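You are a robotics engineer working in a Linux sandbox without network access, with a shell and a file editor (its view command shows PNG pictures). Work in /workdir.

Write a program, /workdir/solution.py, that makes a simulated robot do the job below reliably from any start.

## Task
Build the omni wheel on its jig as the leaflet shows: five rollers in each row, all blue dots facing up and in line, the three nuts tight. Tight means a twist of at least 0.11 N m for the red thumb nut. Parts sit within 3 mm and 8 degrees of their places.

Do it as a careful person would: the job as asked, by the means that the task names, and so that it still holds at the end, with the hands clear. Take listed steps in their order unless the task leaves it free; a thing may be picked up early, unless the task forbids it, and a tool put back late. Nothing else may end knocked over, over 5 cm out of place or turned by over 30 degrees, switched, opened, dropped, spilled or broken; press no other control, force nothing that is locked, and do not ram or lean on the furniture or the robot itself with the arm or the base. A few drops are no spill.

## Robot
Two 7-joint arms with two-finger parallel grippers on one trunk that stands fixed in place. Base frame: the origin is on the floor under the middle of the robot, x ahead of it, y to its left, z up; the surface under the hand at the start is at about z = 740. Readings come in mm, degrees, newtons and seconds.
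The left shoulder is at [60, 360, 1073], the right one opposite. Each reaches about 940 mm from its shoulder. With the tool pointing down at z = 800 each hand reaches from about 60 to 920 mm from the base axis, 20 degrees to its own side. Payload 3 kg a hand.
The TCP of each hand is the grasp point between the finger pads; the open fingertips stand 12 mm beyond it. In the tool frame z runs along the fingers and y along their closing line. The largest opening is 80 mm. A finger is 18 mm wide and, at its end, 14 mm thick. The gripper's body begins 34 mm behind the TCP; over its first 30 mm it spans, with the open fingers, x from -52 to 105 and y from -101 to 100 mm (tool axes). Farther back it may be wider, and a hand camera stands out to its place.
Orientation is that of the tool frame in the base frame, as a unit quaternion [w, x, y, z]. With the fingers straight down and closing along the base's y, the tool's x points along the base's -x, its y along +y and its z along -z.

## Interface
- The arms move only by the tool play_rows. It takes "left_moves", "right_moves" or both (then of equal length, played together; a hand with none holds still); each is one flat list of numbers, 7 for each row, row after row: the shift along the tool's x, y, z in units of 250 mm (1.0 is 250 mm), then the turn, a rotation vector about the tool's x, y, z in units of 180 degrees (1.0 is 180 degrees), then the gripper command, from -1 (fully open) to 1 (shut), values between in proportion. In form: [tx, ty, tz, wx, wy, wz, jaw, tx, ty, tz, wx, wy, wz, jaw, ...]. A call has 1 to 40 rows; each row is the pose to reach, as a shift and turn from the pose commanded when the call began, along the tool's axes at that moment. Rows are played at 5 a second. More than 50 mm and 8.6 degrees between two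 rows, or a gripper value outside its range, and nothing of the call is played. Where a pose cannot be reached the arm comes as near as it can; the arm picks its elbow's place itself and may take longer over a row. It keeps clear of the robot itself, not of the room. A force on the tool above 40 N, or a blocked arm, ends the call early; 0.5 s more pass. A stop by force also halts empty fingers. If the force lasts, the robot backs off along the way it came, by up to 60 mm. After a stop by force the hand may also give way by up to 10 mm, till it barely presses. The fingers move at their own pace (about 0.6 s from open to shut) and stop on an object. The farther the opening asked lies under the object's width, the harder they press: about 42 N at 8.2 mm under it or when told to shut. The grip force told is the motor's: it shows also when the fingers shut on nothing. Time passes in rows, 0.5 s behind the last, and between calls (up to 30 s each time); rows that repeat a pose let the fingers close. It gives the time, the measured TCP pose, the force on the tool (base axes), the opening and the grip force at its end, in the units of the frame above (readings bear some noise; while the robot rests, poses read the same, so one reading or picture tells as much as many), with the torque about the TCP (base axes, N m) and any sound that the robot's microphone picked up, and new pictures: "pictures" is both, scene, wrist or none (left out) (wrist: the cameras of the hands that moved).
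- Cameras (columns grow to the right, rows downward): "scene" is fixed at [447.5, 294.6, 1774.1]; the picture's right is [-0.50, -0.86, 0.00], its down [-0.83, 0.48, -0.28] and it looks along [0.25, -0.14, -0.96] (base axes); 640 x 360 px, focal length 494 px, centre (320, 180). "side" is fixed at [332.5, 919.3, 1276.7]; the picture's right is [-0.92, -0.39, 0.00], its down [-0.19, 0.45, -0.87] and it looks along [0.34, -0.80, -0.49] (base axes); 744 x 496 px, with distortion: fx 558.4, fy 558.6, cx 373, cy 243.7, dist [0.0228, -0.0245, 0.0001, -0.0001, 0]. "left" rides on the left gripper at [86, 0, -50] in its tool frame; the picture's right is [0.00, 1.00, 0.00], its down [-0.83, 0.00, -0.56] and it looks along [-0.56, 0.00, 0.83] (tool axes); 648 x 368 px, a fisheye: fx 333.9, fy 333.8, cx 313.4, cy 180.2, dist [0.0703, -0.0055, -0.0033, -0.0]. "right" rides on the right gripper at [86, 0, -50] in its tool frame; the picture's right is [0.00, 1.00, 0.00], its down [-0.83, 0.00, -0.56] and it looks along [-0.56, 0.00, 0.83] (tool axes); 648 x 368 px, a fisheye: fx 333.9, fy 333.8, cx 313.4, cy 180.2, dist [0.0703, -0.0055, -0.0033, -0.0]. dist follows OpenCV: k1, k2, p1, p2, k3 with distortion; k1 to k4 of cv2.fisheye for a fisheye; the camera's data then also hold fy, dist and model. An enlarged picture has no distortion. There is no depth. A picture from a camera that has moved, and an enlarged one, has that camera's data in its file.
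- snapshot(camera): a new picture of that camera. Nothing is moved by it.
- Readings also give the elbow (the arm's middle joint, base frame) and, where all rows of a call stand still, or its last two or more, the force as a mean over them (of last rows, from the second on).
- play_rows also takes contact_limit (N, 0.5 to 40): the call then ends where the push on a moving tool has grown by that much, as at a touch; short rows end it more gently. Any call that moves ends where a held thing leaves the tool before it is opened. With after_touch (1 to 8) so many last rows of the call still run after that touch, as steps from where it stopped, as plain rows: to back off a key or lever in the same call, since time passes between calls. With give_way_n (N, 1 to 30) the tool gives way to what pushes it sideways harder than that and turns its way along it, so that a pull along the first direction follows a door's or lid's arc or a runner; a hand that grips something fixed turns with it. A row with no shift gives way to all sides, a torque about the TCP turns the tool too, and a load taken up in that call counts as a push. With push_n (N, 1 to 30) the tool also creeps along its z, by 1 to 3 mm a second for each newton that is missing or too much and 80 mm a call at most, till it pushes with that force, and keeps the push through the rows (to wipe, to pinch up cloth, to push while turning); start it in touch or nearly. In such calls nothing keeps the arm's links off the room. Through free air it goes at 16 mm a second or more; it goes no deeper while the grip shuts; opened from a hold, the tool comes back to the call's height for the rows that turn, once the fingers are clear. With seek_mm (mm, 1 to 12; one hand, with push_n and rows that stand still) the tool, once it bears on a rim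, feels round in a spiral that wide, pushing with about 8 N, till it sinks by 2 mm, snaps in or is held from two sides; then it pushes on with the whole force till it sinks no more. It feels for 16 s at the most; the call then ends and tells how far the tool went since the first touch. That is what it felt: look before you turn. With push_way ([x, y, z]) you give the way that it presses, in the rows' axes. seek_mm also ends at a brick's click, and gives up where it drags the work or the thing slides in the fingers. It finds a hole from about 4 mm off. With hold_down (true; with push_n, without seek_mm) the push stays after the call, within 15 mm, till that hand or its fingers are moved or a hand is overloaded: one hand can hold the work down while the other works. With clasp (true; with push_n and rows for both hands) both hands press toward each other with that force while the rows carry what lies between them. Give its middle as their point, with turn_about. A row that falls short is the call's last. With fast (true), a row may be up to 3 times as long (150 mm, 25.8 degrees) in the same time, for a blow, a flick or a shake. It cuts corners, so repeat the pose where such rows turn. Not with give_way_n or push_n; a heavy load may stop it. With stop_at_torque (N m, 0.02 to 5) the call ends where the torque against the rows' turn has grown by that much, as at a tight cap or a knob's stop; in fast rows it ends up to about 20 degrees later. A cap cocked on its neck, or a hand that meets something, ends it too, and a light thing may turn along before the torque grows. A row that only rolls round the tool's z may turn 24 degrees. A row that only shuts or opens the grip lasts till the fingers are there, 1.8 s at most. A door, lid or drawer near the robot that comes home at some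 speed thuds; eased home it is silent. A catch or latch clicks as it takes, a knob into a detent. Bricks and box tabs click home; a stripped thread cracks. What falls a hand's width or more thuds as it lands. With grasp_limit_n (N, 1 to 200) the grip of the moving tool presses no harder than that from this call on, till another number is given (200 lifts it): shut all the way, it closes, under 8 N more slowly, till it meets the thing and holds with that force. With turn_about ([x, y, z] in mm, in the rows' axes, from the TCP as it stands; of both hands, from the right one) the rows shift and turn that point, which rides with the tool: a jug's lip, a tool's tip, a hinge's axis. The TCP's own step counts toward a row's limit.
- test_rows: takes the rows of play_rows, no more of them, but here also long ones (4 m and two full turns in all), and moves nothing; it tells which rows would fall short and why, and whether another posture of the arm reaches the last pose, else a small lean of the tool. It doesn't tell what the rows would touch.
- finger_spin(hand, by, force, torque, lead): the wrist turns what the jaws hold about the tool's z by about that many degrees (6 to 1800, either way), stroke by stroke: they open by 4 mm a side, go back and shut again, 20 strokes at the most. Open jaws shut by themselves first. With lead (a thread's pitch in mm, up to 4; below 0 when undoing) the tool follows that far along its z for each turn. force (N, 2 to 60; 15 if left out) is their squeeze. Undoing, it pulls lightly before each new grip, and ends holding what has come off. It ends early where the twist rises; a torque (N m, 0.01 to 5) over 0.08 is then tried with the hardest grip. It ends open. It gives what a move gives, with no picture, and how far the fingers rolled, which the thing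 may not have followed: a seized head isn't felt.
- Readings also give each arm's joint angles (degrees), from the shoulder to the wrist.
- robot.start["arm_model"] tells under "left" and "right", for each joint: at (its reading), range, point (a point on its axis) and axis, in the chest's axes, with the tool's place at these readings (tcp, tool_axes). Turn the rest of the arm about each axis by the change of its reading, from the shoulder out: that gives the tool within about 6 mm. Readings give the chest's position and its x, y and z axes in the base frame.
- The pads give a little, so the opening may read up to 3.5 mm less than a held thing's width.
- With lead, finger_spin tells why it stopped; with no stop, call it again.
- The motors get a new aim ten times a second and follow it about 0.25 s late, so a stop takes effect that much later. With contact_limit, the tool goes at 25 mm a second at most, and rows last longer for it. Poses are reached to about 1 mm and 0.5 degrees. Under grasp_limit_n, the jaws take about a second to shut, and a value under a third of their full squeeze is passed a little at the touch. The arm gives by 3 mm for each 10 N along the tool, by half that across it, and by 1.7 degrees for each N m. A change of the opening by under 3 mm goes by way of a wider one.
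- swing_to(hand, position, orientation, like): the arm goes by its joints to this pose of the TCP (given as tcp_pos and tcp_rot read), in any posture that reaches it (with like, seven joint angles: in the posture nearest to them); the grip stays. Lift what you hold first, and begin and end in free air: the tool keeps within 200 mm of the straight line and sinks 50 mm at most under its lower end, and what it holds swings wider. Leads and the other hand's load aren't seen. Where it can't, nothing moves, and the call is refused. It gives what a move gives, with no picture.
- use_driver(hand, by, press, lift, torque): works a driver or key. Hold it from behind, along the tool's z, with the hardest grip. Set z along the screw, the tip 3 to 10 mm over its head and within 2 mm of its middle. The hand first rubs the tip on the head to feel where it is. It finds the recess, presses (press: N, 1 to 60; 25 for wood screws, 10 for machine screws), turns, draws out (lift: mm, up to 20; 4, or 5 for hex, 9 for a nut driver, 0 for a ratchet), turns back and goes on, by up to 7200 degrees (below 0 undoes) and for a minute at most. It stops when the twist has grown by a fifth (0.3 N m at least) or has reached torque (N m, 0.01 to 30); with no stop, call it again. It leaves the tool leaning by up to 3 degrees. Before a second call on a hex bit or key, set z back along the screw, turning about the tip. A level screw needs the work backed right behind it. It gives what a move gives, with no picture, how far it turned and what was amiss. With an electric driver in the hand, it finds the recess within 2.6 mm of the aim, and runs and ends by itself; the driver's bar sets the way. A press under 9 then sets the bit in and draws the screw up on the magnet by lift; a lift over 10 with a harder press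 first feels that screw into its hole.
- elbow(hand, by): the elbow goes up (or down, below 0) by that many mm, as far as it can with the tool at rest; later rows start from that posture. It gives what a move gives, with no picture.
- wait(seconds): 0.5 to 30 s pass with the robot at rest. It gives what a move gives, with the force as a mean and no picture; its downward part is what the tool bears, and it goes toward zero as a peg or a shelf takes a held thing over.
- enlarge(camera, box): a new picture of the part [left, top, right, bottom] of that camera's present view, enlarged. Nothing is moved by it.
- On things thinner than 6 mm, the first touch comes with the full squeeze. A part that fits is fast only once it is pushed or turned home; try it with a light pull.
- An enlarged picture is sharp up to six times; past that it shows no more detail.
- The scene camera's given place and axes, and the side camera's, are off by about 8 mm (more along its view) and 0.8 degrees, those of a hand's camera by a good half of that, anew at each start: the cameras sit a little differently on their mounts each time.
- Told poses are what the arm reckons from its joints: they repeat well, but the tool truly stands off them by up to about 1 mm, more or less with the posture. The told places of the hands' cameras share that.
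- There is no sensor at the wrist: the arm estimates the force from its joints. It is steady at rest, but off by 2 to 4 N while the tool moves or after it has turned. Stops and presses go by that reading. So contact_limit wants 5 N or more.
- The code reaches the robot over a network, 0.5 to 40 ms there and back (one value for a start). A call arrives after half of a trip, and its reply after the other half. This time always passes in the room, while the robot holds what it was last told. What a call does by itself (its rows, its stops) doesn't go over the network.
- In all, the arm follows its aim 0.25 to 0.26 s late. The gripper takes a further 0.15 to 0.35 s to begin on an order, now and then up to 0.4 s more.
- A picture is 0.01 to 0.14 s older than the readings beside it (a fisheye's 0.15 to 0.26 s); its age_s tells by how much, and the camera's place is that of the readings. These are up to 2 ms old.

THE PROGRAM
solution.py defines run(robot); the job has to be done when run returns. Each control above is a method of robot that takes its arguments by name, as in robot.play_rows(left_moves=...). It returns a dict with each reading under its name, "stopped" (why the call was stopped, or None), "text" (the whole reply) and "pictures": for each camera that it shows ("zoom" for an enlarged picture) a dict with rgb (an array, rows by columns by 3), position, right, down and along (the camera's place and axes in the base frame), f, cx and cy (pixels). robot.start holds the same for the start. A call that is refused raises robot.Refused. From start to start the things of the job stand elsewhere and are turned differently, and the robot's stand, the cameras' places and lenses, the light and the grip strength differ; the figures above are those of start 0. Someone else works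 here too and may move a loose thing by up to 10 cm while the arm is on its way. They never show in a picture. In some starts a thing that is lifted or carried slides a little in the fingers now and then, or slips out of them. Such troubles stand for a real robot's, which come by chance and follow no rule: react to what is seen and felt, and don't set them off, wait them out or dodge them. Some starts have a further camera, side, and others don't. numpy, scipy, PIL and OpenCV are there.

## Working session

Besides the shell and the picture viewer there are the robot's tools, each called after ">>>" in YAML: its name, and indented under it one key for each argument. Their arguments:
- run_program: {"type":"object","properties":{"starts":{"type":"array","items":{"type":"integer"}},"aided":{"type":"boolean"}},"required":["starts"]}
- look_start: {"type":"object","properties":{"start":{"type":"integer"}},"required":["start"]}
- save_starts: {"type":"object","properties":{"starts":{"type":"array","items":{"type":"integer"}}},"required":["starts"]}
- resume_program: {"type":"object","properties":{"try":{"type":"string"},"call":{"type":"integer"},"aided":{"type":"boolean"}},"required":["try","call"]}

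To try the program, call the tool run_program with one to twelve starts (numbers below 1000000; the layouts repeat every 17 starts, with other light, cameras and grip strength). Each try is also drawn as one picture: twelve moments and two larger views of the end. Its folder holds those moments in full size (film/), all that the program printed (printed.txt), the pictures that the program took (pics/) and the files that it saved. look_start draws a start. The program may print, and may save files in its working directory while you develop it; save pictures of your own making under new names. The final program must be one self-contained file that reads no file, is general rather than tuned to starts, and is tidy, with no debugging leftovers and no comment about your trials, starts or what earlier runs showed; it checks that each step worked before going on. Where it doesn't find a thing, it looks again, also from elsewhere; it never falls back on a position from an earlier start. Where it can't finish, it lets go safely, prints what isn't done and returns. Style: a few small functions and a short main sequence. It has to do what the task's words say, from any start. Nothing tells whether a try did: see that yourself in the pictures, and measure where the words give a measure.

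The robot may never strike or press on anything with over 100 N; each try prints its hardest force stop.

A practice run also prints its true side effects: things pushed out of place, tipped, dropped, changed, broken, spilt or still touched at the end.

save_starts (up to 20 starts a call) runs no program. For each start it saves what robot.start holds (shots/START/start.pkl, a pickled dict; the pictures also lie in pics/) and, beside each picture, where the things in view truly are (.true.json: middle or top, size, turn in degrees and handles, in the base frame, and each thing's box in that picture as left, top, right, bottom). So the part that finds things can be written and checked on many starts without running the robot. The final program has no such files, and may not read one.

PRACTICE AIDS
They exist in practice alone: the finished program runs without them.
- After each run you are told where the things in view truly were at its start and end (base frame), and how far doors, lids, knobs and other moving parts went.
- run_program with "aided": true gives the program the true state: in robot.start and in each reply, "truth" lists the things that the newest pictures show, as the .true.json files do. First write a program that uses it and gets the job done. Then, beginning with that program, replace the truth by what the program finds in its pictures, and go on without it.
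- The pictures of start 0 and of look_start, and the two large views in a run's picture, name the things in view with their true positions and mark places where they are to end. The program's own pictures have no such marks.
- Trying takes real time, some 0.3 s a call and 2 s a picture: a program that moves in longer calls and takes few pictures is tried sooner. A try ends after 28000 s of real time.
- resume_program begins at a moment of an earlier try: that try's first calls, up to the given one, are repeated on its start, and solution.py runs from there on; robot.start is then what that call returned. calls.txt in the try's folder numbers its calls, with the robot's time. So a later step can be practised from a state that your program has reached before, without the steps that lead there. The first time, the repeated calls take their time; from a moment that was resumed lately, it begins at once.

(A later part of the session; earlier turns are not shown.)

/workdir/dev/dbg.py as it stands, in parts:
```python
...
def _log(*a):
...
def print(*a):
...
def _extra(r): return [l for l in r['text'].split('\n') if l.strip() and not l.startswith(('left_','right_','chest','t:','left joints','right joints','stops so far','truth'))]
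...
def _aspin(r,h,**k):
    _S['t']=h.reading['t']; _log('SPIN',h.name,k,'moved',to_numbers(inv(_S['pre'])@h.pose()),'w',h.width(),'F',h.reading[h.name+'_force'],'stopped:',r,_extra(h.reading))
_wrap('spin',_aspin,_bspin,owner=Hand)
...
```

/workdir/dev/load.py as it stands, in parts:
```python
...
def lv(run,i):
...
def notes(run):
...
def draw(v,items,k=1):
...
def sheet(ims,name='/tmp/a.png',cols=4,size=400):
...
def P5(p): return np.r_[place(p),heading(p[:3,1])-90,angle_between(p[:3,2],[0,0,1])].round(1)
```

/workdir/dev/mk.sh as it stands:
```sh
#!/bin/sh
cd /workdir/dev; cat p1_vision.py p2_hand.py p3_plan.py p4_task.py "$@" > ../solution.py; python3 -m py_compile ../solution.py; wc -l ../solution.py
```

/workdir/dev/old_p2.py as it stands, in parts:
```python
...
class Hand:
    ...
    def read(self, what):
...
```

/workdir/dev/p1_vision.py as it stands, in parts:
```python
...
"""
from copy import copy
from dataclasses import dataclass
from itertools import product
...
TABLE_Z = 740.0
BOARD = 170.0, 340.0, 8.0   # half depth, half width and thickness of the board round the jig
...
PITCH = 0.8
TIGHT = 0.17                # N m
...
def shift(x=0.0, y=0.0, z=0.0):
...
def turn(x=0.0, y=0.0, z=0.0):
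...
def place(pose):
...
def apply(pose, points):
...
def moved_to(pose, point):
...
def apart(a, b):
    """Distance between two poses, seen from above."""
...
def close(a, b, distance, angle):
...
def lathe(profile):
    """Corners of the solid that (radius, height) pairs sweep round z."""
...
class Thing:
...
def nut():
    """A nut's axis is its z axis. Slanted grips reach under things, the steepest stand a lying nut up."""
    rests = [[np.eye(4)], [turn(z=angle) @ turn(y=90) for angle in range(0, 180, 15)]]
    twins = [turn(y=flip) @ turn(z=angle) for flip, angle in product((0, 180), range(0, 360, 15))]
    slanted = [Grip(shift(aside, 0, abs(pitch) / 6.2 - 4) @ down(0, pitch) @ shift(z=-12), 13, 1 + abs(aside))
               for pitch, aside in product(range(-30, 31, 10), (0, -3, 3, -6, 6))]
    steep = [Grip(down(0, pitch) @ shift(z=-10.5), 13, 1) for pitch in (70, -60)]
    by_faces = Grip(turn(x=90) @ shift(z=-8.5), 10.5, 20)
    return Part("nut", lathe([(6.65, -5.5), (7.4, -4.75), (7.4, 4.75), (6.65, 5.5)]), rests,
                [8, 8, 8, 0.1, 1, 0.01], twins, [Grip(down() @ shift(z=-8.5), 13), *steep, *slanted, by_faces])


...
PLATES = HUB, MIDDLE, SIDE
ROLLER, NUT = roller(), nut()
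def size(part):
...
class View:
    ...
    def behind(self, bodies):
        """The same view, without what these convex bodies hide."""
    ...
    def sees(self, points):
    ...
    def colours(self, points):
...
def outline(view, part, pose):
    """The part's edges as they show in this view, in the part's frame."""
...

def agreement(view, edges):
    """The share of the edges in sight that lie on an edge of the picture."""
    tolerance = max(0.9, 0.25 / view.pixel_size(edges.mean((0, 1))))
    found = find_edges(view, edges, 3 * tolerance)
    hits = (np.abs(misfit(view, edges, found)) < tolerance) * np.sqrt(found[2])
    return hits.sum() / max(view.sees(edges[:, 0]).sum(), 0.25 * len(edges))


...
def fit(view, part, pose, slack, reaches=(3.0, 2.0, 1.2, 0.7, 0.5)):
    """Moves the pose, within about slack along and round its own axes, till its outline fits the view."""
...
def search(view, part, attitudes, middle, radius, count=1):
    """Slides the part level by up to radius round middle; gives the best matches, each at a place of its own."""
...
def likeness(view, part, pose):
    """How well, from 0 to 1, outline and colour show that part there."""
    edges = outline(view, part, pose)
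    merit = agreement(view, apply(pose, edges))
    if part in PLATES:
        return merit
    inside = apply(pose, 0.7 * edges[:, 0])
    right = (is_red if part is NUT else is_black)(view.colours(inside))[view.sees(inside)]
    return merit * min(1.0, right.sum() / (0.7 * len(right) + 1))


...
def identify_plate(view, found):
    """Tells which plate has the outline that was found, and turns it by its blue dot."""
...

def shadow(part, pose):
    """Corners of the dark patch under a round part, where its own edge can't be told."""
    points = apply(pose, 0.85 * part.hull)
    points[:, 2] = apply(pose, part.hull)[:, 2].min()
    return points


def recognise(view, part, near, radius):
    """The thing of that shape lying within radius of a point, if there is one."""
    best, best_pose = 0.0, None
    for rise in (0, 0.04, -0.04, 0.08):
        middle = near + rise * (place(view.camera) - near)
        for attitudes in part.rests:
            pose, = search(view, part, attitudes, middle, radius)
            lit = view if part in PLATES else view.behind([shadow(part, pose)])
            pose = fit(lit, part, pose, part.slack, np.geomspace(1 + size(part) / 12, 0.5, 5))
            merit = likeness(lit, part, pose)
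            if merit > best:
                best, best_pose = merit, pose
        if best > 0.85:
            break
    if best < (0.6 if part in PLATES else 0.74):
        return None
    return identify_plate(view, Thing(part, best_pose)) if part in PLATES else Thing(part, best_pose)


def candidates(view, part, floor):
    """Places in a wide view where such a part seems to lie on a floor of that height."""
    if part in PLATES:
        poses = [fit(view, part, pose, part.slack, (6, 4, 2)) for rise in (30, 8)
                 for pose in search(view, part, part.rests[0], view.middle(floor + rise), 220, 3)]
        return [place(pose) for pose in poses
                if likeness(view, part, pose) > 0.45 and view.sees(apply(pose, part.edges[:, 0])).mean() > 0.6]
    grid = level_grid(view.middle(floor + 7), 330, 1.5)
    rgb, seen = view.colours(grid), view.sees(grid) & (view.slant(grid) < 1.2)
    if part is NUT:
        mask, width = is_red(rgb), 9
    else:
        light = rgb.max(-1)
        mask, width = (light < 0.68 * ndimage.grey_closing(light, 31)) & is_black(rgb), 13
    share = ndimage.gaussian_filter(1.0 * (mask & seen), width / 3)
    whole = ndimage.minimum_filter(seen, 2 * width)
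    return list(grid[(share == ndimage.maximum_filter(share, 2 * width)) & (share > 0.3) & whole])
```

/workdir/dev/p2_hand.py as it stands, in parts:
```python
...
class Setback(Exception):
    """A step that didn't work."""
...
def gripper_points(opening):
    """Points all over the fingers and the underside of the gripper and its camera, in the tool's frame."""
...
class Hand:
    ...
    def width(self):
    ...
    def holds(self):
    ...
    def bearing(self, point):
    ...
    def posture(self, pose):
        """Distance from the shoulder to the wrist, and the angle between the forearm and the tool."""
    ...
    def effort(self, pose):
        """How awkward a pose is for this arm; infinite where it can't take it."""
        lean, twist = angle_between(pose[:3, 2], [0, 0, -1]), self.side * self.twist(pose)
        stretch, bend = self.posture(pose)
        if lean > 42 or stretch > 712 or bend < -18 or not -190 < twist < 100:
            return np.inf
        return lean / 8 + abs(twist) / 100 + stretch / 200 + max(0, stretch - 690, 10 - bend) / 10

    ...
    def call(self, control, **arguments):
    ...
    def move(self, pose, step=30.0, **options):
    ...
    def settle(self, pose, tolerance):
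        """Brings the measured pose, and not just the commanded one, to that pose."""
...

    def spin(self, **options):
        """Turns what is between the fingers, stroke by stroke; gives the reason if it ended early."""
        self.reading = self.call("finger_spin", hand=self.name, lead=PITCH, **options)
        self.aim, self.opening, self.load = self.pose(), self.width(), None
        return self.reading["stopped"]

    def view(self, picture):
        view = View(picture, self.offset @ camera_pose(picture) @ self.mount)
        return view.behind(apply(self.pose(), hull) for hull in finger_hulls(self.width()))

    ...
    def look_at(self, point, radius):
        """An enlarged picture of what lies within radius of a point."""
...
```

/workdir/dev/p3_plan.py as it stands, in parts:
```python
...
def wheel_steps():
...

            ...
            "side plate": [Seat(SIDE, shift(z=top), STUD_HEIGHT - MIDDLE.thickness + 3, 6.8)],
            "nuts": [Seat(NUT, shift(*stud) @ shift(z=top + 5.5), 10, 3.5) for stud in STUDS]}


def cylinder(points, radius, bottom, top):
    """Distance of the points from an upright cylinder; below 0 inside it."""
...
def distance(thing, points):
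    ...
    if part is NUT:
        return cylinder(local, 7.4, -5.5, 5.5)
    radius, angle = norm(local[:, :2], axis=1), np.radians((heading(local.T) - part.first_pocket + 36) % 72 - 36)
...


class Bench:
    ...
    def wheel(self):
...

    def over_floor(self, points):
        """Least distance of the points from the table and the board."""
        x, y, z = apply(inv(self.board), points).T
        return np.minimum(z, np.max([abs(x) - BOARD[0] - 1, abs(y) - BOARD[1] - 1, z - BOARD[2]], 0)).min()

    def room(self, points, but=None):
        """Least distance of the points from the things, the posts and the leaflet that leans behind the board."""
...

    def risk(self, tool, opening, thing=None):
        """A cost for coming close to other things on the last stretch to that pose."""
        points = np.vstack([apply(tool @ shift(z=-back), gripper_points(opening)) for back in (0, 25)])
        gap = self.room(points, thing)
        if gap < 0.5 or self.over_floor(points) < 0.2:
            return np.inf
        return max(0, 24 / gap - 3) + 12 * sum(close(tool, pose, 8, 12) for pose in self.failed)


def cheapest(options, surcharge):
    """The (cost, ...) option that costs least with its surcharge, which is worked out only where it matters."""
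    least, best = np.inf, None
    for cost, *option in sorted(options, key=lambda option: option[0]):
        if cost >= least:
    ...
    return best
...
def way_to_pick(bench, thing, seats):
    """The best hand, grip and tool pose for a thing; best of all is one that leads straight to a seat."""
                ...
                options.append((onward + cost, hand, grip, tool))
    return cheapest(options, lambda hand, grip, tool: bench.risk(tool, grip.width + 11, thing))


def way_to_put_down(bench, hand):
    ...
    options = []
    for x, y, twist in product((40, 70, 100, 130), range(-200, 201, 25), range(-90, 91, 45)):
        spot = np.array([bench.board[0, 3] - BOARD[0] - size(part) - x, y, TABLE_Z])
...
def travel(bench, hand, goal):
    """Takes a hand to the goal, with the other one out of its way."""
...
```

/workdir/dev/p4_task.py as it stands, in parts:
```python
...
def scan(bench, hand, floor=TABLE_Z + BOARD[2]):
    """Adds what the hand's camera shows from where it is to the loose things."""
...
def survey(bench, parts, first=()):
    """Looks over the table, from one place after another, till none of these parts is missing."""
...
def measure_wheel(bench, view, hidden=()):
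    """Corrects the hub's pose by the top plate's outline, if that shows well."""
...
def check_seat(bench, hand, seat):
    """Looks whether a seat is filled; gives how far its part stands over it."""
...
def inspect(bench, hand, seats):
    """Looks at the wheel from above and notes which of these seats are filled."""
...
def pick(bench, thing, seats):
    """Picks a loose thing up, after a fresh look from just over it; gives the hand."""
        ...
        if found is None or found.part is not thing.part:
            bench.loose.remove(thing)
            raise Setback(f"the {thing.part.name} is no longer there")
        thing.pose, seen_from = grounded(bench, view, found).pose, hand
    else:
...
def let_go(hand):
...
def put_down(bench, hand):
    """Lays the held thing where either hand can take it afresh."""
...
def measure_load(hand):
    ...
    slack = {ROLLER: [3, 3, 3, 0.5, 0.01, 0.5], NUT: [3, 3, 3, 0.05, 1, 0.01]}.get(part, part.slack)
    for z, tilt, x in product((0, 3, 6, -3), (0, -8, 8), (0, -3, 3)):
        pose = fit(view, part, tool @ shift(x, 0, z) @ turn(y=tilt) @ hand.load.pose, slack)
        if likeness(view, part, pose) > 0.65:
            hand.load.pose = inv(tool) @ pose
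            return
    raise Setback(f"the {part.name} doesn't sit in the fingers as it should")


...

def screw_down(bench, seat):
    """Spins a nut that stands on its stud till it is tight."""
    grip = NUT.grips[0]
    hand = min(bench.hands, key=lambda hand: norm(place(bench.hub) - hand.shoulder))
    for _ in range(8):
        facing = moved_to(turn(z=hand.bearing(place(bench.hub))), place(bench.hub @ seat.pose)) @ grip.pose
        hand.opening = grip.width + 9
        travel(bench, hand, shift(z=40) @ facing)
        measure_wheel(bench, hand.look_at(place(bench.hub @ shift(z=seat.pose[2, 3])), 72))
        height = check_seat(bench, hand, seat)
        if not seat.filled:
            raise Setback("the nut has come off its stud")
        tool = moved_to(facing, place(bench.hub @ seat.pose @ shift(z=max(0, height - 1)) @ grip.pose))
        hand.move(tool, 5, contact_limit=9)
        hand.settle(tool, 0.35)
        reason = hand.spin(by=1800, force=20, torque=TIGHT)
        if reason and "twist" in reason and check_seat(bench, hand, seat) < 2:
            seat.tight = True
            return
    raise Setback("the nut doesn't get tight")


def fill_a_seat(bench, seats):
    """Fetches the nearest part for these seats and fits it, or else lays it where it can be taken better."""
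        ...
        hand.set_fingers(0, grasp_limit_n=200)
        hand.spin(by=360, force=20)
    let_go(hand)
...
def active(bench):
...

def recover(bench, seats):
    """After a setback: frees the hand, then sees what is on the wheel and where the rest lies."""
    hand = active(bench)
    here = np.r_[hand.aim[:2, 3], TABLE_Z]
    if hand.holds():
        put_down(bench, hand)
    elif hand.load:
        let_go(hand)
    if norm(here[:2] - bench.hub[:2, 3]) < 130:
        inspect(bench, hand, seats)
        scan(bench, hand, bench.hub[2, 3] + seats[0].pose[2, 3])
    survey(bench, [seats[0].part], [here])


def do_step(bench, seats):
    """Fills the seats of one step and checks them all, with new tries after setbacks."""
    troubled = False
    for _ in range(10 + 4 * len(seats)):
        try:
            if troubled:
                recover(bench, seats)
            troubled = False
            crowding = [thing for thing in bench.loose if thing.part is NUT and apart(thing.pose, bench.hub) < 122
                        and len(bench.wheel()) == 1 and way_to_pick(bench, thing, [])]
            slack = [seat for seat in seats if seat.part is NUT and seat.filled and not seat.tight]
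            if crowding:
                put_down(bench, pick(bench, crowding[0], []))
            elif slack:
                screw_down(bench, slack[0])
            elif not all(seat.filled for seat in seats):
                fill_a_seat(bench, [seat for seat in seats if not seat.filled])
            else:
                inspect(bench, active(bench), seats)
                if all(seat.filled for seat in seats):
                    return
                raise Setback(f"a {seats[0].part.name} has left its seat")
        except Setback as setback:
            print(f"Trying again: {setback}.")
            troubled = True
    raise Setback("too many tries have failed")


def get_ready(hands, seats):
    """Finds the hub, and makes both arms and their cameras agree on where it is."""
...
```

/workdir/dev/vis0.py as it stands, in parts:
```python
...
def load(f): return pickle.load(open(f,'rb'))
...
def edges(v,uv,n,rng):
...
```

```bash
cd /workdir/dev; python3 - <<'E'
s=open('p1_vision.py').read()
s=s.replace("lathe([(6.65, -5.5), (7.4, -4.75), (7.4, 4.75), (6.65, 5.5)])","lathe([(6.65, -5.6), (7.4, -4.85), (7.4, 4.85), (6.65, 5.6)])")
s=s.replace('''    rests = [[np.eye(4)], [turn(z=angle) @ turn(y=90) for angle in range(0, 180, 15)]]
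''','''    rests = [[np.eye(4)], [turn(z=angle) @ turn(y=90) for angle in range(0, 180, 15)],
             [turn(z=angle) @ turn(y=lean) for angle, lean in product(range(0, 360, 20), (30, 60))]]
''').replace("[8, 8, 8, 0.1, 1, 0.01]","[8, 8, 8, 0.7, 0.7, 0.01]")
s=s.replace('''def agreement(view, edges):''','''def agreement(view, edges, roughness=0.25):''').replace("max(0.9, 0.25 / view","max(0.9, roughness / view")
s=s.replace("    merit = agreement(view, apply(pose, edges))\n","    merit = agreement(view, apply(pose, edges), 0.4 if part is NUT else 0.25)\n")
old=s[s.index("def recognise"):s.index("def candidates")]
s=s.replace(old,'''def recognise(view, part, near, radius):
    """The thing of that shape lying within radius of a point, if there is one; likelier poses are preferred."""
    best, best_pose = 0.0, None
    for attitudes, rise in product(part.rests, (0, 0.04, -0.04, 0.08)):
        pose, = search(view, part, attitudes, near + rise * (place(view.camera) - near), radius)
        lit = view if part in PLATES else view.behind([shadow(part, pose)])
        pose = fit(lit, part, pose, part.slack, np.geomspace(1 + size(part) / 12, 0.5, 5))
        merit = likeness(lit, part, pose)
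        if merit > best + 0.04:
            best, best_pose = merit, pose
        if best > 0.88:
            break
    if best < (0.6 if part in PLATES else 0.72):
        return None
    return identify_plate(view, Thing(part, best_pose)) if part in PLATES else Thing(part, best_pose)


''')
open('p1_vision.py','w').write(s)

s=open('p2_hand.py').read()
s=s.replace('''        if lean > 42 or stretch > 712 or bend < -18 or not -190 < twist < 100:
            return np.inf
        return lean / 8 + abs(twist) / 100 + stretch / 200 + max(0, stretch - 690, 10 - bend) / 10''','''        across = -self.side * pose[1, 3]
        if lean > 42 or stretch > 712 or bend < -18 or across > 230 or not -190 < twist < 100:
            return np.inf
        return lean / 8 + abs(twist) / 100 + stretch / 200 + max(0, stretch - 690, 10 - bend, (across - 120) / 3) / 10''')
old=s[s.index("    def spin"):s.index("    def view(self, picture")]
s=s.replace(old,'''    def spin(self):
        """Screws the nut between the fingers down for a while; tells whether it was tight from the first."""
        self.reading = self.call("finger_spin", hand=self.name, by=1800, force=20, torque=TIGHT, lead=PITCH)
        self.aim, self.opening, self.load = self.pose(), self.width(), None
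        return "torque asked" in (self.reading["stopped"] or "") and self.reading["fingers rolled"] < 90

''')
open('p2_hand.py','w').write(s)

s=open('p3_plan.py').read()
s=s.replace("cylinder(local, 7.4, -5.5, 5.5)","cylinder(local, 7.4, -5.6, 5.6)").replace("top + 5.5)","top + 5.6)")
old=s[s.index("    def risk"):s.index("def cheapest")]
s=s.replace(old,'''    def risk(self, tool, opening, thing=None):
        """A cost for coming close to other things on the last stretch to that pose."""
        points = np.vstack([apply(tool @ shift(z=-back), gripper_points(opening)) for back in (0, 3, 6, 12, 25)])
        gap = self.room(points, thing)
        if gap < 0.5 or self.over_floor(points, 3) < 0.2:
            return np.inf
        return max(0, 24 / gap - 3) + 12 * sum(close(tool, pose, 10, 20) for pose in self.failed)

    def hidden(self, thing, camera):
        return self.room(np.linspace(place(thing.pose), place(camera), 40), thing) < 4


''')
s=s.replace('''    def over_floor(self, points):
        """Least distance of the points from the table and the board."""
        x, y, z = apply(inv(self.board), points).T
        return np.minimum(z, np.max([abs(x) - BOARD[0] - 1, abs(y) - BOARD[1] - 1, z - BOARD[2]], 0)).min()''','''    def over_floor(self, points, margin=0):
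        """Least distance of the points from the table and the board, with a margin round its edge."""
        x, y, z = apply(inv(self.board), points).T
        outside = np.maximum(abs(x) - BOARD[0], abs(y) - BOARD[1]) - margin
        return np.minimum(z, np.maximum(outside, z - BOARD[2])).min()''')
s=s.replace('''    return cheapest(options, lambda hand, grip, tool: bench.risk(tool, grip.width + 11, thing))''','''    return cheapest(options, lambda hand, grip, tool: bench.risk(tool, grip.width + 11, thing)
                    + 15 * bench.hidden(thing, tool @ shift(z=-55) @ hand.eye))''')
s=s.replace("range(-200, 201, 25)","range(-175, 176, 25)")
open('p3_plan.py','w').write(s)

s=open('p4_task.py').read()
def sub(a,b,new):
    global s
    s=s.replace(s[s.index(a):s.index(b)],new)
s=s.replace('''            bench.loose.remove(thing)
            raise Setback(f"the {thing.part.name} is no longer there")''','''            bench.loose.remove(thing)
            bench.failed.append(tool)
            raise Setback(f"the {thing.part.name} is no longer there")''')
s=s.replace('''    for z, tilt, x in product((0, 3, 6, -3), (0, -8, 8), (0, -3, 3)):
        pose = fit(view, part, tool @ shift(x, 0, z) @ turn(y=tilt) @ hand.load.pose, slack)
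        if likeness(view, part, pose) > 0.65:
            hand.load.pose = inv(tool) @ pose
            return
    raise Setback(f"the {part.name} doesn't sit in the fingers as it should")
''','''    best, best_pose = 0.0, None
    for tilt, z, x in product((0, -8, 8), (0, 3, -3, 6), (0, -3, 3)):
        pose = fit(view, part, tool @ shift(x, 0, z) @ turn(y=tilt) @ hand.load.pose, slack)
        merit = likeness(view, part, pose)
        if merit > best + 0.02:
            best, best_pose = merit, pose
        if best > 0.87:
            break
    if best < 0.6:
        raise Setback(f"the {part.name} doesn't sit in the fingers as it should")
    hand.load.pose = inv(tool) @ best_pose
''')
sub("def screw_down","def fill_a_seat",'''def screw_down(bench, seat):
    """Spins a nut that stands on its stud, gripping it afresh each time, till it turns no further."""
    grip, point = NUT.grips[0], place(bench.hub @ seat.pose)
    hand = min(bench.hands, key=lambda hand: hand.posture(shift(*point) @ grip.pose)[0] + apart(hand.aim, bench.hub))
    facing = shift(*point) @ turn(z=hand.bearing(point)) @ grip.pose
    for _ in range(8):
        hand.opening = grip.width + 9
        travel(bench, hand, shift(z=40) @ facing)
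        measure_wheel(bench, hand.look_at(place(bench.hub @ shift(z=seat.pose[2, 3])), 72))
        height = check_seat(bench, hand, seat)
        if not seat.filled:
            raise Setback("the nut has come off its stud")
        tool = moved_to(facing, place(bench.hub @ seat.pose @ shift(z=max(0.6, height)) @ grip.pose))
        hand.move(tool, 5, contact_limit=9)
        hand.settle(tool, 0.35)
        seat.tight = hand.spin() and height < 1.5
        let_go(hand, grip)
        if seat.tight:
            return
    raise Setback("the nut doesn't get tight")


''')
s=s.replace("        let_go(hand, grip)\n        if seat.tight","        hand.move(shift(z=40) @ hand.aim, 14)\n        if seat.tight")
s=s.replace("hand.spin(by=360, force=20)","hand.spin()")
sub("def recover","def get_ready",'''def recover(bench, seats):
    """After a setback: frees the hand, then sees what is on the wheel and where the rest lies."""
    hand = active(bench)
    here = np.r_[hand.aim[:2, 3], TABLE_Z]
    if hand.holds():
        put_down(bench, hand)
    elif hand.load:
        let_go(hand)
    if norm(here[:2] - bench.hub[:2, 3]) < 130:
        inspect(bench, hand, seats)
        scan(bench, hand, bench.hub[2, 3] + seats[0].pose[2, 3])
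    survey(bench, [seats[0].part], [here])


def advance(bench, seats):
    """Does the next thing that a step needs; tells whether the step is done."""
    if active(bench).load:
        raise Setback("the hand isn't free")
    crowding = [thing for thing in bench.loose if thing.part is NUT and apart(thing.pose, bench.hub) < 122
                and len(bench.wheel()) == 1 and way_to_pick(bench, thing, [])]
    slack = [seat for seat in seats if seat.part is NUT and seat.filled and not seat.tight]
    empty = [seat for seat in seats if not seat.filled]
    if crowding:
        put_down(bench, pick(bench, crowding[0], []))
    elif slack:
        screw_down(bench, slack[0])
    elif empty:
        fill_a_seat(bench, empty)
    else:
        inspect(bench, active(bench), seats)
        if not all(seat.filled for seat in seats):
            raise Setback(f"a {seats[0].part.name} has left its seat")
        return True
    return False


def do_step(bench, seats):
    """Fills the seats of one step and checks them all, with new tries after setbacks."""
    for _ in range(12 + 4 * len(seats)):
        try:
            if advance(bench, seats):
                return
        except Setback as setback:
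            print(f"Trying again: {setback}.")
            with suppress(Setback):
                recover(bench, seats)
    raise Setback("too many tries have failed")


''')
open('p4_task.py','w').write(s)
s=open('p1_vision.py').read()
s=s.replace("from copy import copy\n","from contextlib import suppress\nfrom copy import copy\n")
open('p1_vision.py','w').write(s)
s=open('dbg.py').read()
s=s.replace("'stopped:',r,_extra(h.reading))","r,[x.replace('stopped: the twist at the wrist rose to the torque asked for','TW') for x in _extra(h.reading)])")
open('dbg.py','w').write(s)
E
cat > /tmp/t.py <<'E'
exec(open('/workdir/dev/load.py').read())
for run in ('011_start0','011_start3','011_start7','011_start11'):
    o=[]
    for n in notes(run):
        if n['kind']=='rec' and n['part']=='nut':
            v=lv(run,n['id']); t=recognise(v,NUT,n['near'],n['radius'])
            if t: o.append('%d:(%.0f,%.0f,%.0f)t%.0f/%.2f'%(n['id'],*place(t.pose),P5(t.pose)[4],likeness(v,NUT,t.pose)))
            elif n['radius']==22: o.append('%d:NONE'%n['id'])
    print(run,' '.join(o[:24]))
E
python3 /tmp/t.py
```

```text
011_start0 17:(494,345,746)t90/0.88 20:(704,233,756)t1/0.94 22:(701,40,755)t0/0.97 27:(704,230,753)t1/0.98 28:(456,2,747)t1/0.94 29:(701,39,752)t1/0.98 30:(458,-74,744)t1/0.97 41:(457,2,746)t1/0.96 50:(492,344,746)t90/0.78 51:(494,345,747)t88/0.81 52:(494,345,747)t88/0.81 53:(492,344,746)t90/0.79 54:(494,345,747)t88/0.80 55:(492,344,746)t90/0.80 56:NONE 57:(457,-76,745)t1/1.00 59:(460,-1,755)t1/0.83 97:(460,-0,756)t0/0.86
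011_start3 16:(652,65,754)t1/0.90 20:(805,-56,752)t1/1.00 23:(592,-334,745)t1/0.97 26:(652,63,754)t1/0.95 27:(509,-72,747)t1/0.98 28:(805,-57,753)t0/0.96 29:(507,17,747)t59/0.80 38:(509,-75,744)t0/0.97 47:(592,-334,745)t0/1.00 66:(505,18,754)t89/0.85 68:(505,15,752)t30/0.67 69:(507,14,746)t91/0.80 71:(506,16,748)t30/0.99 77:(505,17,752)t89/0.92 79:(505,15,753)t31/0.73 80:(507,14,746)t91/0.76 82:(506,16,749)t30/0.99 88:(505,17,752)t89/0.89 90:(505,15,753)t31/0.72 91:(495,27,769)t60/0.59 93:(506,16,749)t30/1.00 99:(505,18,752)t89/0.92 101:(505,15,753)t30/0.72 102:(506,14,747)t91/0.87
011_start7 17:(631,135,753)t1/0.92 22:(695,174,742)t0/0.82 27:(725,-203,753)t0/0.65 28:(630,137,754)t0/0.98 29:(454,-75,747)t1/0.95 38:(695,173,753)t1/0.93 40:(456,-1,745)t0/0.94 45:(726,-203,753)t0/0.99 54:(456,0,745)t1/0.94 63:(456,-75,745)t1/0.98
011_start11 17:(472,232,747)t0/0.90 20:(700,85,754)t1/0.91 21:(792,89,755)t2/0.93 27:NONE 40:(794,86,754)t1/0.98 49:(473,232,744)t1/0.98 66:(700,84,752)t1/0.97 67:NONE 77:(700,83,752)t1/0.96 78:NONE 88:(699,83,752)t1/0.95 89:(700,85,754)t1/0.95 90:(455,1,746)t0/0.96 91:(455,0,744)t1/0.98
```

```bash
cd /workdir/dev; cat > /tmp/t.py <<'E'
exec(open('/workdir/dev/load.py').read())
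ims=[]
for run,i in (('011_start11',27),('011_start0',56)):
    n=[n for n in notes(run) if n['id']==i][0]; v=lv(run,i)
    p0=search(v,NUT,NUT.rests[0],n['near'],n['radius'])[0]; lit=v.behind([shadow(NUT,p0)])
    p=fit(lit,NUT,p0,NUT.slack,np.geomspace(1+size(NUT)/12,.5,5))
    ins=apply(p,.7*outline(v,NUT,p)[:,0])
    print(n['near'],P5(p0),P5(p),likeness(v,NUT,p),likeness(lit,NUT,p),lit.sees(ins).sum())
    ims+=[draw(lit,[(NUT,p0)]),draw(lit,[(NUT,p)])]
sheet(ims,size=300)
E
python3 /tmp/t.py
```

```text
[699.81  84.8  753.51] [700.   86.  753.5   0.    0. ] [700.4  85.9 747.4   0.    0.3] 0.99931640625 0.0 0
[457.07  -0.   748.68] [456.1  -4.4 748.7   0.    0. ] [457.   -4.3 739.    0.    0. ] 0.9604461669921875 0.0 0
```

View /tmp/a.png

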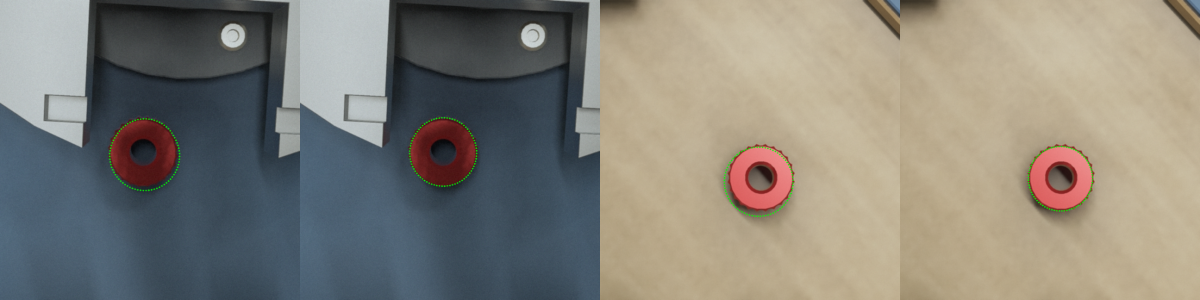

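```bash
cd /workdir/dev; python3 - <<'E'
s=open('p1_vision.py').read()
s=s.replace('''    inside = apply(pose, 0.7 * edges[:, 0])
    right = (is_red if part is NUT else is_black)(view.colours(inside))[view.sees(inside)]
    return merit * min(1.0, right.sum() / (0.7 * len(right) + 1))''','''    right = (is_red if part is NUT else is_black)(view.colours(apply(pose, 0.7 * edges[:, 0])))
    return merit * min(1.0, right.mean() / 0.7)''')
s=s.replace("lit = view if part in PLATES else view.behind([shadow(part, pose)])","lit = view.behind([shadow(pose)] if part is ROLLER else [])")
s=s.replace('''def shadow(part, pose):
    """Corners of the dark patch under a round part, where its own edge can't be told."""
    points = apply(pose, 0.85 * part.hull)
    points[:, 2] = apply(pose, part.hull)[:, 2].min()''','''def shadow(pose):
    """Corners of the dark patch under a roller, where its own edge can't be told."""
    points = apply(pose, 0.85 * ROLLER.hull)
    points[:, 2] = apply(pose, ROLLER.hull)[:, 2].min()''')
open('p1_vision.py','w').write(s)
E
cat > torque_test.py <<'E'
_ds=do_step
def do_step(b,s):
    _ds(b,s)
    if s[0].part is not NUT: return
    seat=s[1]; grip=NUT.grips[0]; h=active(b); point=place(b.hub@seat.pose)
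    facing=shift(*point)@turn(z=h.bearing(point))@grip.pose
    def yaw():
        r=h.robot.snapshot(camera=h.name); T=r['truth']; T=T['things'] if isinstance(T,dict) and 'things' in T else T
        if isinstance(T,dict): T=sum([x['things'] if isinstance(x,dict) else x for x in T.values()],[])
        return [(t['name'][:8],t['centre'],t.get('yaw')) for t in T if 'roller' not in t['name'] and 'middle' not in t['name'] and norm(np.array(t['centre'])-point)<25]
    for tq in (0,0.12,0.2,0.25,0.3,0.4,0.55):
        if tq:
            tool=shift(z=.6)@facing; h.move(tool,5,contact_limit=9); h.settle(tool,.35)
            h.reading=h.robot.finger_spin(hand=h.name,by=200,force=20,torque=tq,lead=.8); h.aim=h.pose(); h.opening=h.width()
            _log('TQ',tq,_extra(h.reading)); h.move(shift(z=40)@h.aim,14)
        h.opening=22; travel(b,h,shift(z=40)@facing); _log('YAW',yaw())
E
OMP_NUM_THREADS=1 python3 t_plan.py | sed 's/\[twist\]//g' | grep -E 'STUCK|NOWAY|^0 |^11|^3 |^1 '; sh mk.sh dbg.py torque_test.py
```

```text
0 Ln(700,38)>(366,0) Ln(703,230)>(396,125) Lr/5 Lr Lr Rr Rr Lm Lr Lr Lr Lr Lr Rs Ln Ln STUCK[array([493. , 344. , 747.3,  -2. ,  90. ])] rows 508 4s
1 Ln(644,114)>(456,-75) Lr/20!17 Lr/10 Lr Lr Rr Lm Lr Lr Rr Lr Rr Rs Rng8/20(828,-2)>(456,75) Ln Rn Ln rows 499 4s
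3 Rng13/10(804,-57)>(446,50) Ln(652,62)>(416,-25) Rrg1/30!12(844,20)>(406,125) Rr Lr Lr Lr Rr Lm Lr Lr Lr Lr Lr Rs Ln Rn Rn rows 581 5s
11 Lng32/20!16(700,85)>(456,0) Rrg5/14(814,-32)>(416,75) Lr/25 Rr Rr Rr Lr Lm Rr Lr Lr Rr Lr Rs Ln Ln Ln rows 528 8s
1270 ../solution.py
```

>>> run_program:
  starts: [0,11,3,5]
  aided: true

```text
start 0: the program ran to its end; ended at 1666 s after 618 calls; force stops 5, the hardest at 54 N; side effects: wj omni hub was pushed out of place; wj omni nut1 is still touched; picture: runs/012_start0/film.png
truly, at the start (base frame, mm): orange middle plate middle [747.0, 320.0, 774.0], turned -90.0 degrees; silver side plate middle [748.0, -60.0, 767.0], turned -90.0 degrees; black roller middle [462.0, -35.0, 751.0], turned 173.0 degrees; black roller middle [699.0, 462.0, 759.0], turned 32.0 degrees; black roller middle [628.0, 529.0, 751.0], turned -22.0 degrees; black roller middle [559.0, 150.0, 759.0], turned -120.0 degrees; black roller middle [613.0, 458.0, 759.0], turned -23.0 degrees; black roller middle [471.0, -138.0, 751.0], turned -138.0 degrees; black roller middle [460.0, 66.0, 751.0], turned 129.0 degrees; black roller middle [633.0, -172.0, 759.0], turned -156.0 degrees; black roller middle [785.0, 110.0, 759.0], turned 143.0 degrees; black roller middle [591.0, 21.0, 759.0], turned 6.0 degrees; red thumb nut middle [493.0, 344.0, 747.0], turned -92.0 degrees; red thumb nut middle [700.0, 38.0, 753.0], turned 10.0 degrees; red thumb nut middle [703.0, 230.0, 753.0], turned 94.0 degrees; silver wheel hub middle [674.0, 130.0, 791.0], turned -90.0 degrees
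truly, at the end (base frame, mm): orange middle plate middle [438.0, 8.0, 766.0], turned -109.0 degrees; silver side plate middle [439.0, 7.0, 783.0], turned -109.0 degrees; black roller middle [439.0, 59.0, 775.0], turned 179.0 degrees; black roller middle [468.0, -34.0, 775.0], turned 35.0 degrees; black roller middle [408.0, -33.0, 775.0], turned -37.0 degrees; black roller middle [469.0, 49.0, 752.0], turned 143.0 degrees; black roller middle [487.0, 23.0, 775.0], turned -73.0 degrees; black roller middle [390.0, 25.0, 775.0], turned -109.0 degrees; black roller middle [390.0, -7.0, 752.0], turned 107.0 degrees; black roller middle [438.0, -43.0, 752.0], turned -1.0 degrees; black roller middle [487.0, -9.0, 752.0], turned 71.0 degrees; black roller middle [409.0, 50.0, 752.0], turned 35.0 degrees; red thumb nut middle [493.0, 344.0, 747.0], turned -92.0 degrees; red thumb nut middle [458.0, 1.0, 793.0], turned -65.0 degrees; red thumb nut middle [434.0, 29.0, 793.0], turned 6.0 degrees; silver wheel hub middle [437.0, 8.0, 767.0], turned -109.0 degrees
[840] Trying again: the nut is no longer there.
[1350] Trying again: the nut doesn't get tight.
[1507] Trying again: the nut has come off its stud.
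[1654] Trying again: the nut has slid in the fingers.
[1660] Trying again: the hand isn't free.
[1662] Trying again: the hand isn't free.
[1663] Trying again: the hand isn't free.
[1665] Trying again: the hand isn't free.
[1666] Trying again: the hand isn't free.
aborted

start 11: the program ran to its end; ended at 1357 s after 798 calls; force stops 0; side effects: none; picture: runs/012_start11/film.png
truly, at the start (base frame, mm): orange middle plate middle [747.0, 220.0, 774.0], turned -90.0 degrees; silver side plate middle [748.0, -160.0, 767.0], turned -90.0 degrees; black roller middle [614.0, 139.0, 759.0], turned -70.0 degrees; black roller middle [506.0, 369.0, 759.0], turned -36.0 degrees; black roller middle [522.0, 71.0, 759.0], turned -60.0 degrees; black roller middle [701.0, 336.0, 759.0], turned 80.0 degrees; black roller middle [474.0, 187.0, 751.0], turned 10.0 degrees; black roller middle [814.0, -32.0, 759.0], turned -24.0 degrees; black roller middle [516.0, -225.0, 759.0], turned 58.0 degrees; black roller middle [626.0, -257.0, 759.0], turned 77.0 degrees; black roller middle [615.0, -104.0, 759.0], turned -34.0 degrees; black roller middle [464.0, -90.0, 751.0], turned 69.0 degrees; red thumb nut middle [700.0, 85.0, 753.0], turned 38.0 degrees; red thumb nut middle [472.0, 232.0, 745.0], turned 111.0 degrees; red thumb nut middle [793.0, 87.0, 753.0], turned 120.0 degrees; silver wheel hub middle [674.0, 30.0, 791.0], turned -90.0 degrees
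truly, at the end (base frame, mm): orange middle plate middle [675.0, 30.0, 790.0], turned -89.0 degrees; silver side plate middle [677.0, 30.0, 810.0], turned -89.0 degrees; black roller middle [633.0, 59.0, 776.0], turned -125.0 degrees; black roller middle [660.0, -19.0, 799.0], turned 163.0 degrees; black roller middle [726.0, 31.0, 776.0], turned -89.0 degrees; black roller middle [717.0, 0.0, 799.0], turned 55.0 degrees; black roller middle [691.0, -18.0, 776.0], turned 19.0 degrees; black roller middle [658.0, 78.0, 799.0], turned 19.0 degrees; black roller middle [716.0, 60.0, 799.0], turned 127.0 degrees; black roller middle [624.0, 28.0, 799.0], turned 91.0 degrees; black roller middle [634.0, 0.0, 776.0], turned -53.0 degrees; black roller middle [690.0, 79.0, 776.0], turned 163.0 degrees; red thumb nut middle [454.0, 0.0, 745.0], turned 25.0 degrees; red thumb nut middle [472.0, 232.0, 745.0], turned 111.0 degrees; red thumb nut middle [793.0, 87.0, 753.0], turned 120.0 degrees; silver wheel hub middle [674.0, 30.0, 791.0], turned -89.0 degrees
[398] Trying again: the roller doesn't sit right.
[439] Trying again: the roller is no longer there.
[500] Trying again: the side plate doesn't sit right.
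[645] Trying again: no side plate is within reach.
[787] Trying again: no side plate is within reach.
[929] Trying again: no side plate is within reach.
[1072] Trying again: no side plate is within reach.
[1215] Trying again: no side plate is within reach.
[1357] Trying again: no side plate is within reach.
aborted

start 3: the program ran to its end; ended at 492 s after 393 calls; force stops 0; side effects: none; picture: runs/012_start3/film.png
truly, at the start (base frame, mm): orange middle plate middle [797.0, 220.0, 774.0], turned -90.0 degrees; silver side plate middle [798.0, -160.0, 767.0], turned -90.0 degrees; black roller middle [587.0, -109.0, 759.0], turned -102.0 degrees; black roller middle [559.0, 168.0, 759.0], turned -85.0 degrees; black roller middle [659.0, 346.0, 759.0], turned -9.0 degrees; black roller middle [512.0, 107.0, 751.0], turned 162.0 degrees; black roller middle [763.0, 344.0, 759.0], turned 162.0 degrees; black roller middle [521.0, 36.0, 751.0], turned -89.0 degrees; black roller middle [477.0, -81.0, 751.0], turned 66.0 degrees; black roller middle [728.0, -70.0, 759.0], turned 171.0 degrees; black roller middle [844.0, 20.0, 759.0], turned -149.0 degrees; black roller middle [601.0, -182.0, 759.0], turned 101.0 degrees; red thumb nut middle [804.0, -57.0, 753.0], turned -137.0 degrees; red thumb nut middle [652.0, 62.0, 753.0], turned 16.0 degrees; red thumb nut middle [591.0, -335.0, 745.0], turned 17.0 degrees; silver wheel hub middle [724.0, 30.0, 791.0], turned -90.0 degrees
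truly, at the end (base frame, mm): orange middle plate middle [725.0, 30.0, 790.0], turned -89.0 degrees; silver side plate middle [798.0, -160.0, 767.0], turned -90.0 degrees; black roller middle [740.0, 79.0, 776.0], turned -17.0 degrees; black roller middle [709.0, 78.0, 799.0], turned -161.0 degrees; black roller middle [675.0, 30.0, 799.0], turned -89.0 degrees; black roller middle [741.0, -18.0, 776.0], turned -161.0 degrees; black roller middle [766.0, 61.0, 799.0], turned 127.0 degrees; black roller middle [776.0, 32.0, 776.0], turned -89.0 degrees; black roller middle [768.0, 2.0, 799.0], turned 55.0 degrees; black roller middle [684.0, 0.0, 776.0], turned 127.0 degrees; black roller middle [842.0, 23.0, 759.0], turned -149.0 degrees; black roller middle [684.0, 60.0, 776.0], turned 55.0 degrees; red thumb nut middle [416.0, 99.0, 745.0], turned -85.0 degrees; red thumb nut middle [446.0, 24.0, 745.0], turned 6.0 degrees; red thumb nut middle [591.0, -335.0, 745.0], turned 17.0 degrees; silver wheel hub middle [724.0, 30.0, 791.0], turned -89.0 degrees
[218] Trying again: the roller is no longer there.
[420] Trying again: no roller is within reach.
[428] Trying again: no roller is within reach.
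[438] Trying again: no roller is within reach.
[448] Trying again: no roller is within reach.
[456] Trying again: no roller is within reach.
[466] Trying again: no roller is within reach.
[475] Trying again: no roller is within reach.
[491] Trying again: no roller is within reach.
aborted

start 5: the program ran to its end; ended at 2213 s after 682 calls; force stops 0; side effects: none; picture: runs/012_start5/film.png
truly, at the start (base frame, mm): orange middle plate middle [747.0, 170.0, 774.0], turned -90.0 degrees; silver side plate middle [748.0, -210.0, 767.0], turned -90.0 degrees; black roller middle [640.0, 242.0, 759.0], turned -112.0 degrees; black roller middle [511.0, 126.0, 759.0], turned -32.0 degrees; black roller middle [582.0, 222.0, 759.0], turned 101.0 degrees; black roller middle [642.0, 393.0, 751.0], turned -69.0 degrees; black roller middle [473.0, 155.0, 751.0], turned 143.0 degrees; black roller middle [624.0, 87.0, 759.0], turned -24.0 degrees; black roller middle [464.0, -60.0, 751.0], turned 129.0 degrees; black roller middle [458.0, -128.0, 751.0], turned 104.0 degrees; black roller middle [786.0, -21.0, 759.0], turned -119.0 degrees; black roller middle [572.0, -371.0, 755.0], turned 97.0 degrees; red thumb nut middle [715.0, 338.0, 745.0], turned 180.0 degrees; red thumb nut middle [431.0, 236.0, 745.0], turned 160.0 degrees; red thumb nut middle [523.0, -263.0, 753.0], turned -32.0 degrees; silver wheel hub middle [674.0, -20.0, 791.0], turned -90.0 degrees
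truly, at the end (base frame, mm): orange middle plate middle [674.0, -21.0, 790.0], turned -91.0 degrees; silver side plate middle [676.0, -21.0, 807.0], turned -91.0 degrees; black roller middle [689.0, -69.0, 776.0], turned -164.0 degrees; black roller middle [725.0, -22.0, 776.0], turned -91.0 degrees; black roller middle [624.0, -20.0, 799.0], turned 89.0 degrees; black roller middle [660.0, 28.0, 799.0], turned -163.0 degrees; black roller middle [714.0, -52.0, 799.0], turned 53.0 degrees; black roller middle [632.0, -49.0, 776.0], turned -56.0 degrees; black roller middle [691.0, 27.0, 776.0], turned 160.0 degrees; black roller middle [716.0, 8.0, 799.0], turned 125.0 degrees; black roller middle [634.0, 10.0, 776.0], turned -127.0 degrees; black roller middle [658.0, -69.0, 799.0], turned 161.0 degrees; red thumb nut middle [664.0, -2.0, 817.0], turned 146.0 degrees; red thumb nut middle [695.0, -21.0, 817.0], turned 129.0 degrees; red thumb nut middle [663.0, -38.0, 817.0], turned -24.0 degrees; silver wheel hub middle [673.0, -20.0, 791.0], turned -92.0 degrees
[1017] Trying again: the nut doesn't get tight.
[1049] Trying again: the nut is no longer there.
[1864] Trying again: the nut doesn't get tight.
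[2174] Trying again: the nut doesn't get tight.
aborted
```

```bash
cd /workdir/runs; f(){ awk -F'[][|]' -v a=$2 -v b=$3 '$2>=a && $2<=b' $1/log.txt | grep -v -E 'swing|-> None|SEAT . False|SURVEY' | cut -c1-170; }; f 012_start5 480 1020 | grep -E 'SPIN|SEAT|FITTED|Trying'; echo; f 012_start0 1350 1660 | grep -E 'SPIN|SEAT|FITTED|Trying|PICK|rec|play' | head -40
```

```text
[520|930] SPIN left {} moved [  0.11  -0.5    1.4    0.18   0.3  150.59] w 22.9 F [-2.0, 1.5, -0.7] False ['fingers rolled: 1050.0', 'strokes: 7']
[522|935]   SEAT 13 True v105 0.98 [ 0.03  0.89  2.75  0.29  0.14 -0.29]
[530|945]   SEAT 13 True v107 0.99 [ 0.04  0.11  2.19 -0.18 -0.33 -0.26]
[599|1254] SPIN left {} moved [  -0.61    1.3     1.     -0.52   -0.74 -150.02] w 23.2 F [-1.3, -1.7, -1.1] False ['fingers rolled: 1110.0', 'strokes: 7']
[608|1264]   SEAT 13 True v109 0.91 [-0.16 -0.11 -0.11 -0.34 -0.17 -0.23]
[677|1542] SPIN left {} moved [-0.61  1.51 -3.31 -0.09  0.02 56.39] w 22.3 F [-0.1, -1.1, -2.6] False ['fingers rolled: 658.0', 'strokes: 7', 'TW']
[681|1549]   SEAT 13 True v111 0.92 [-0.19 -0.02  0.02 -0.01 -0.35 -0.15]
[720|1696] SPIN left {} moved [-1.37  0.84 -1.49  0.34  0.05 62.16] w 22.6 F [0.4, -4.3, -3.0] False ['fingers rolled: 242.0', 'strokes: 4', 'TW']
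[724|1705]   SEAT 13 True v113 0.91 [ 0.   -0.2  -0.27 -0.07 -0.3  -0.1 ]
[749|1796] SPIN left {} moved [-1.66  0.54 -0.6   0.28 -0.43 67.06] w 23.2 F [0.6, -0.3, 1.0] False ['fingers rolled: 127.0', 'strokes: 3', 'TW']
[754|1804]   SEAT 13 True v115 0.91 [-0.04 -0.1  -0.26  0.05 -0.35  0.01]
[810|2016] SPIN left {} moved [ -1.03   0.62   0.    -0.15   0.63 109.52] w 22.6 F [-0.2, -1.7, -3.4] False ['fingers rolled: 350.0', 'strokes: 7', 'TW']
[815|2023]   SEAT 13 True v117 0.90 [-0.21  0.06  0.07 -0.18 -0.16 -0.18]
[892|2279] SPIN left {} moved [ -0.4    1.88  -2.79   0.28   0.09 -20.73] w 22.6 F [-1.0, 2.3, 0.4] False ['fingers rolled: 699.0', 'strokes: 8', 'TW']
[895|2287]   SEAT 13 True v119 0.91 [-0.27  0.14  0.18 -0.13 -0.25 -0.17]
[959|2504] SPIN left {} moved [  -0.53    1.84   -2.7     0.93   -0.83 -150.23] w 23.2 F [-0.9, -1.2, -1.3] False ['fingers rolled: 930.0', 'strokes: 6']
[967|2513]   SEAT 13 True v121 0.90 [-0.13  0.06 -0.1  -0.04 -0.34 -0.04]
[1016|2662] SPIN left {} moved [-0.91  1.02 -1.09 -0.03  0.44 72.69] w 22.6 F [2.3, -1.9, -2.9] False ['fingers rolled: 430.0', 'strokes: 6', 'TW']
[1017|2664] Trying again: the nut doesn't get tight.
[1020|2668]   SEAT 12 False v122 0.03 [ 0.98  0.79  6.58 -0.01 -0.   -0.03]
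[1020|2670]   SEAT 13 True v123 0.91 [-0.1   0.22 -0.83 -0.53 -0.55  0.32]
[1020|2671]   SEAT 14 False v124 0.00 [ 0.4   0.85 -0.18 -0.01 -0.01  0.01]

[1350|3569] Trying again: the nut doesn't get tight.
[1354|3574]   SEAT 12 True v142 0.96 [ 0.7  -0.25 -1.16 -0.02 -0.41  0.04]
[1354|3575]   SEAT 13 True v143 0.92 [ 0.65  1.01 -0.41 -0.37 -0.63 -0.03]
[1354|3577]   SEAT 14 False v144 0.00 [ 0.02  0.19 -0.02 -0.02 -0.01  0.03]
[1357|3582]   SEAT 12 True v147 0.92 [ 0.44 -0.22 -0.33 -0.12 -0.22  0.23]
[1397|3710] SPIN left {} moved [ 1.31  0.38 -0.9   0.3  -0.5  94.06] w 21.6 F [3.2, 0.0, -3.1] False ['fingers rolled: 272.0', 'strokes: 5', 'TW']
[1402|3718]   SEAT 12 True v149 0.90 [ 0.36 -0.3  -0.3  -0.26 -0.23  0.12]
[1454|3861] SPIN left {} moved [ 1.68 -1.25 -0.28 -0.44 -0.49 50.13] w 21.6 F [1.0, -1.2, -0.7] False ['fingers rolled: 283.0', 'strokes: 6', 'TW']
[1458|3867]   SEAT 12 True v151 0.93 [ 0.3  -0.22 -0.27 -0.23 -0.25 -0.24]
[1502|3984] SPIN left {} moved [ 1.56 -1.24 -8.81  0.78 -0.15 42.68] w 79.9 F [1.1, -1.1, 0.6] False ['stopped: the force on the tool changed by as much as was asked; the
[1507|3991]   SEAT 12 False v153 0.00 [ 0.18 -1.17  0.54 -0.04  0.    0.01]
[1507|3991] Trying again: the nut has come off its stud.
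[1509|3994]   SEAT 12 False v154 0.00 [ 1.26 -0.54  1.   -0.05  0.02 -0.09]
[1509|3995]   SEAT 13 False v155 0.00 [-1.12 -1.48 -0.15  0.12  0.04 -0.01]
[1509|3996]   SEAT 14 False v156 0.93 [ 1.05 -2.91 -1.03 -0.48 -0.66  0.04]
[1509|3998]    rec v158 nut [664. 111. 824.] -> nut [666.9 109.2 813.4  -0.    0.4] 0.94
[1509|4000]    rec v159 nut [695.  95. 824.] -> nut [698.   92.8 816.   -0.    0.8] 1.0
[1525|4020]    rec v166 nut [492. 337. 755.] -> nut [492.4 342.9 749.1  -3.2  88.8] 0.8
[1570|4067]    rec v176 nut [502. 346. 755.] -> nut [491.9 344.4 744.3  -0.5  88.8] 0.98
[1577|4076]    rec v178 nut [501. 342. 755.] -> nut [492.5 344.4 745.8  -1.2  89.6] 0.95
[1606|4112]    rec v188 nut [493. 354. 755.] -> nut [492.6 348.  749.2  -0.6  89.2] 0.89
[1618|4128]    rec v193 nut [492. 340. 755.] -> nut [493.1 344.5 747.7  -2.4  89. ] 0.79
[1635|4148] PICK nut [698.   92.8 816.   -0.    0.8]
[1643|4157]    rec v198 nut [698.  93. 816.] -> nut [697.8  93.3 816.2  -0.    0.8] 0.97
[1650|4175] PICKED nut left grip 0 w 12.7 [697.2  93.5 856.6 -30.  179.2] J [11.2, 40.7, 13.5, 93.3, -11.8, 46.7, -0.4]
[1654|4200] Trying again: the nut has slid in the fingers.
[1660|4230]   play left False miss [ -1.93  -0.78 -25.92  -0.44  -0.2    0.15] F [-0.1, -0.1, -4.2] w 13.0 ['stopped in row 19 (left hand): the force on the tool passed i
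[1660|4230] Trying again: the hand isn't free.
```

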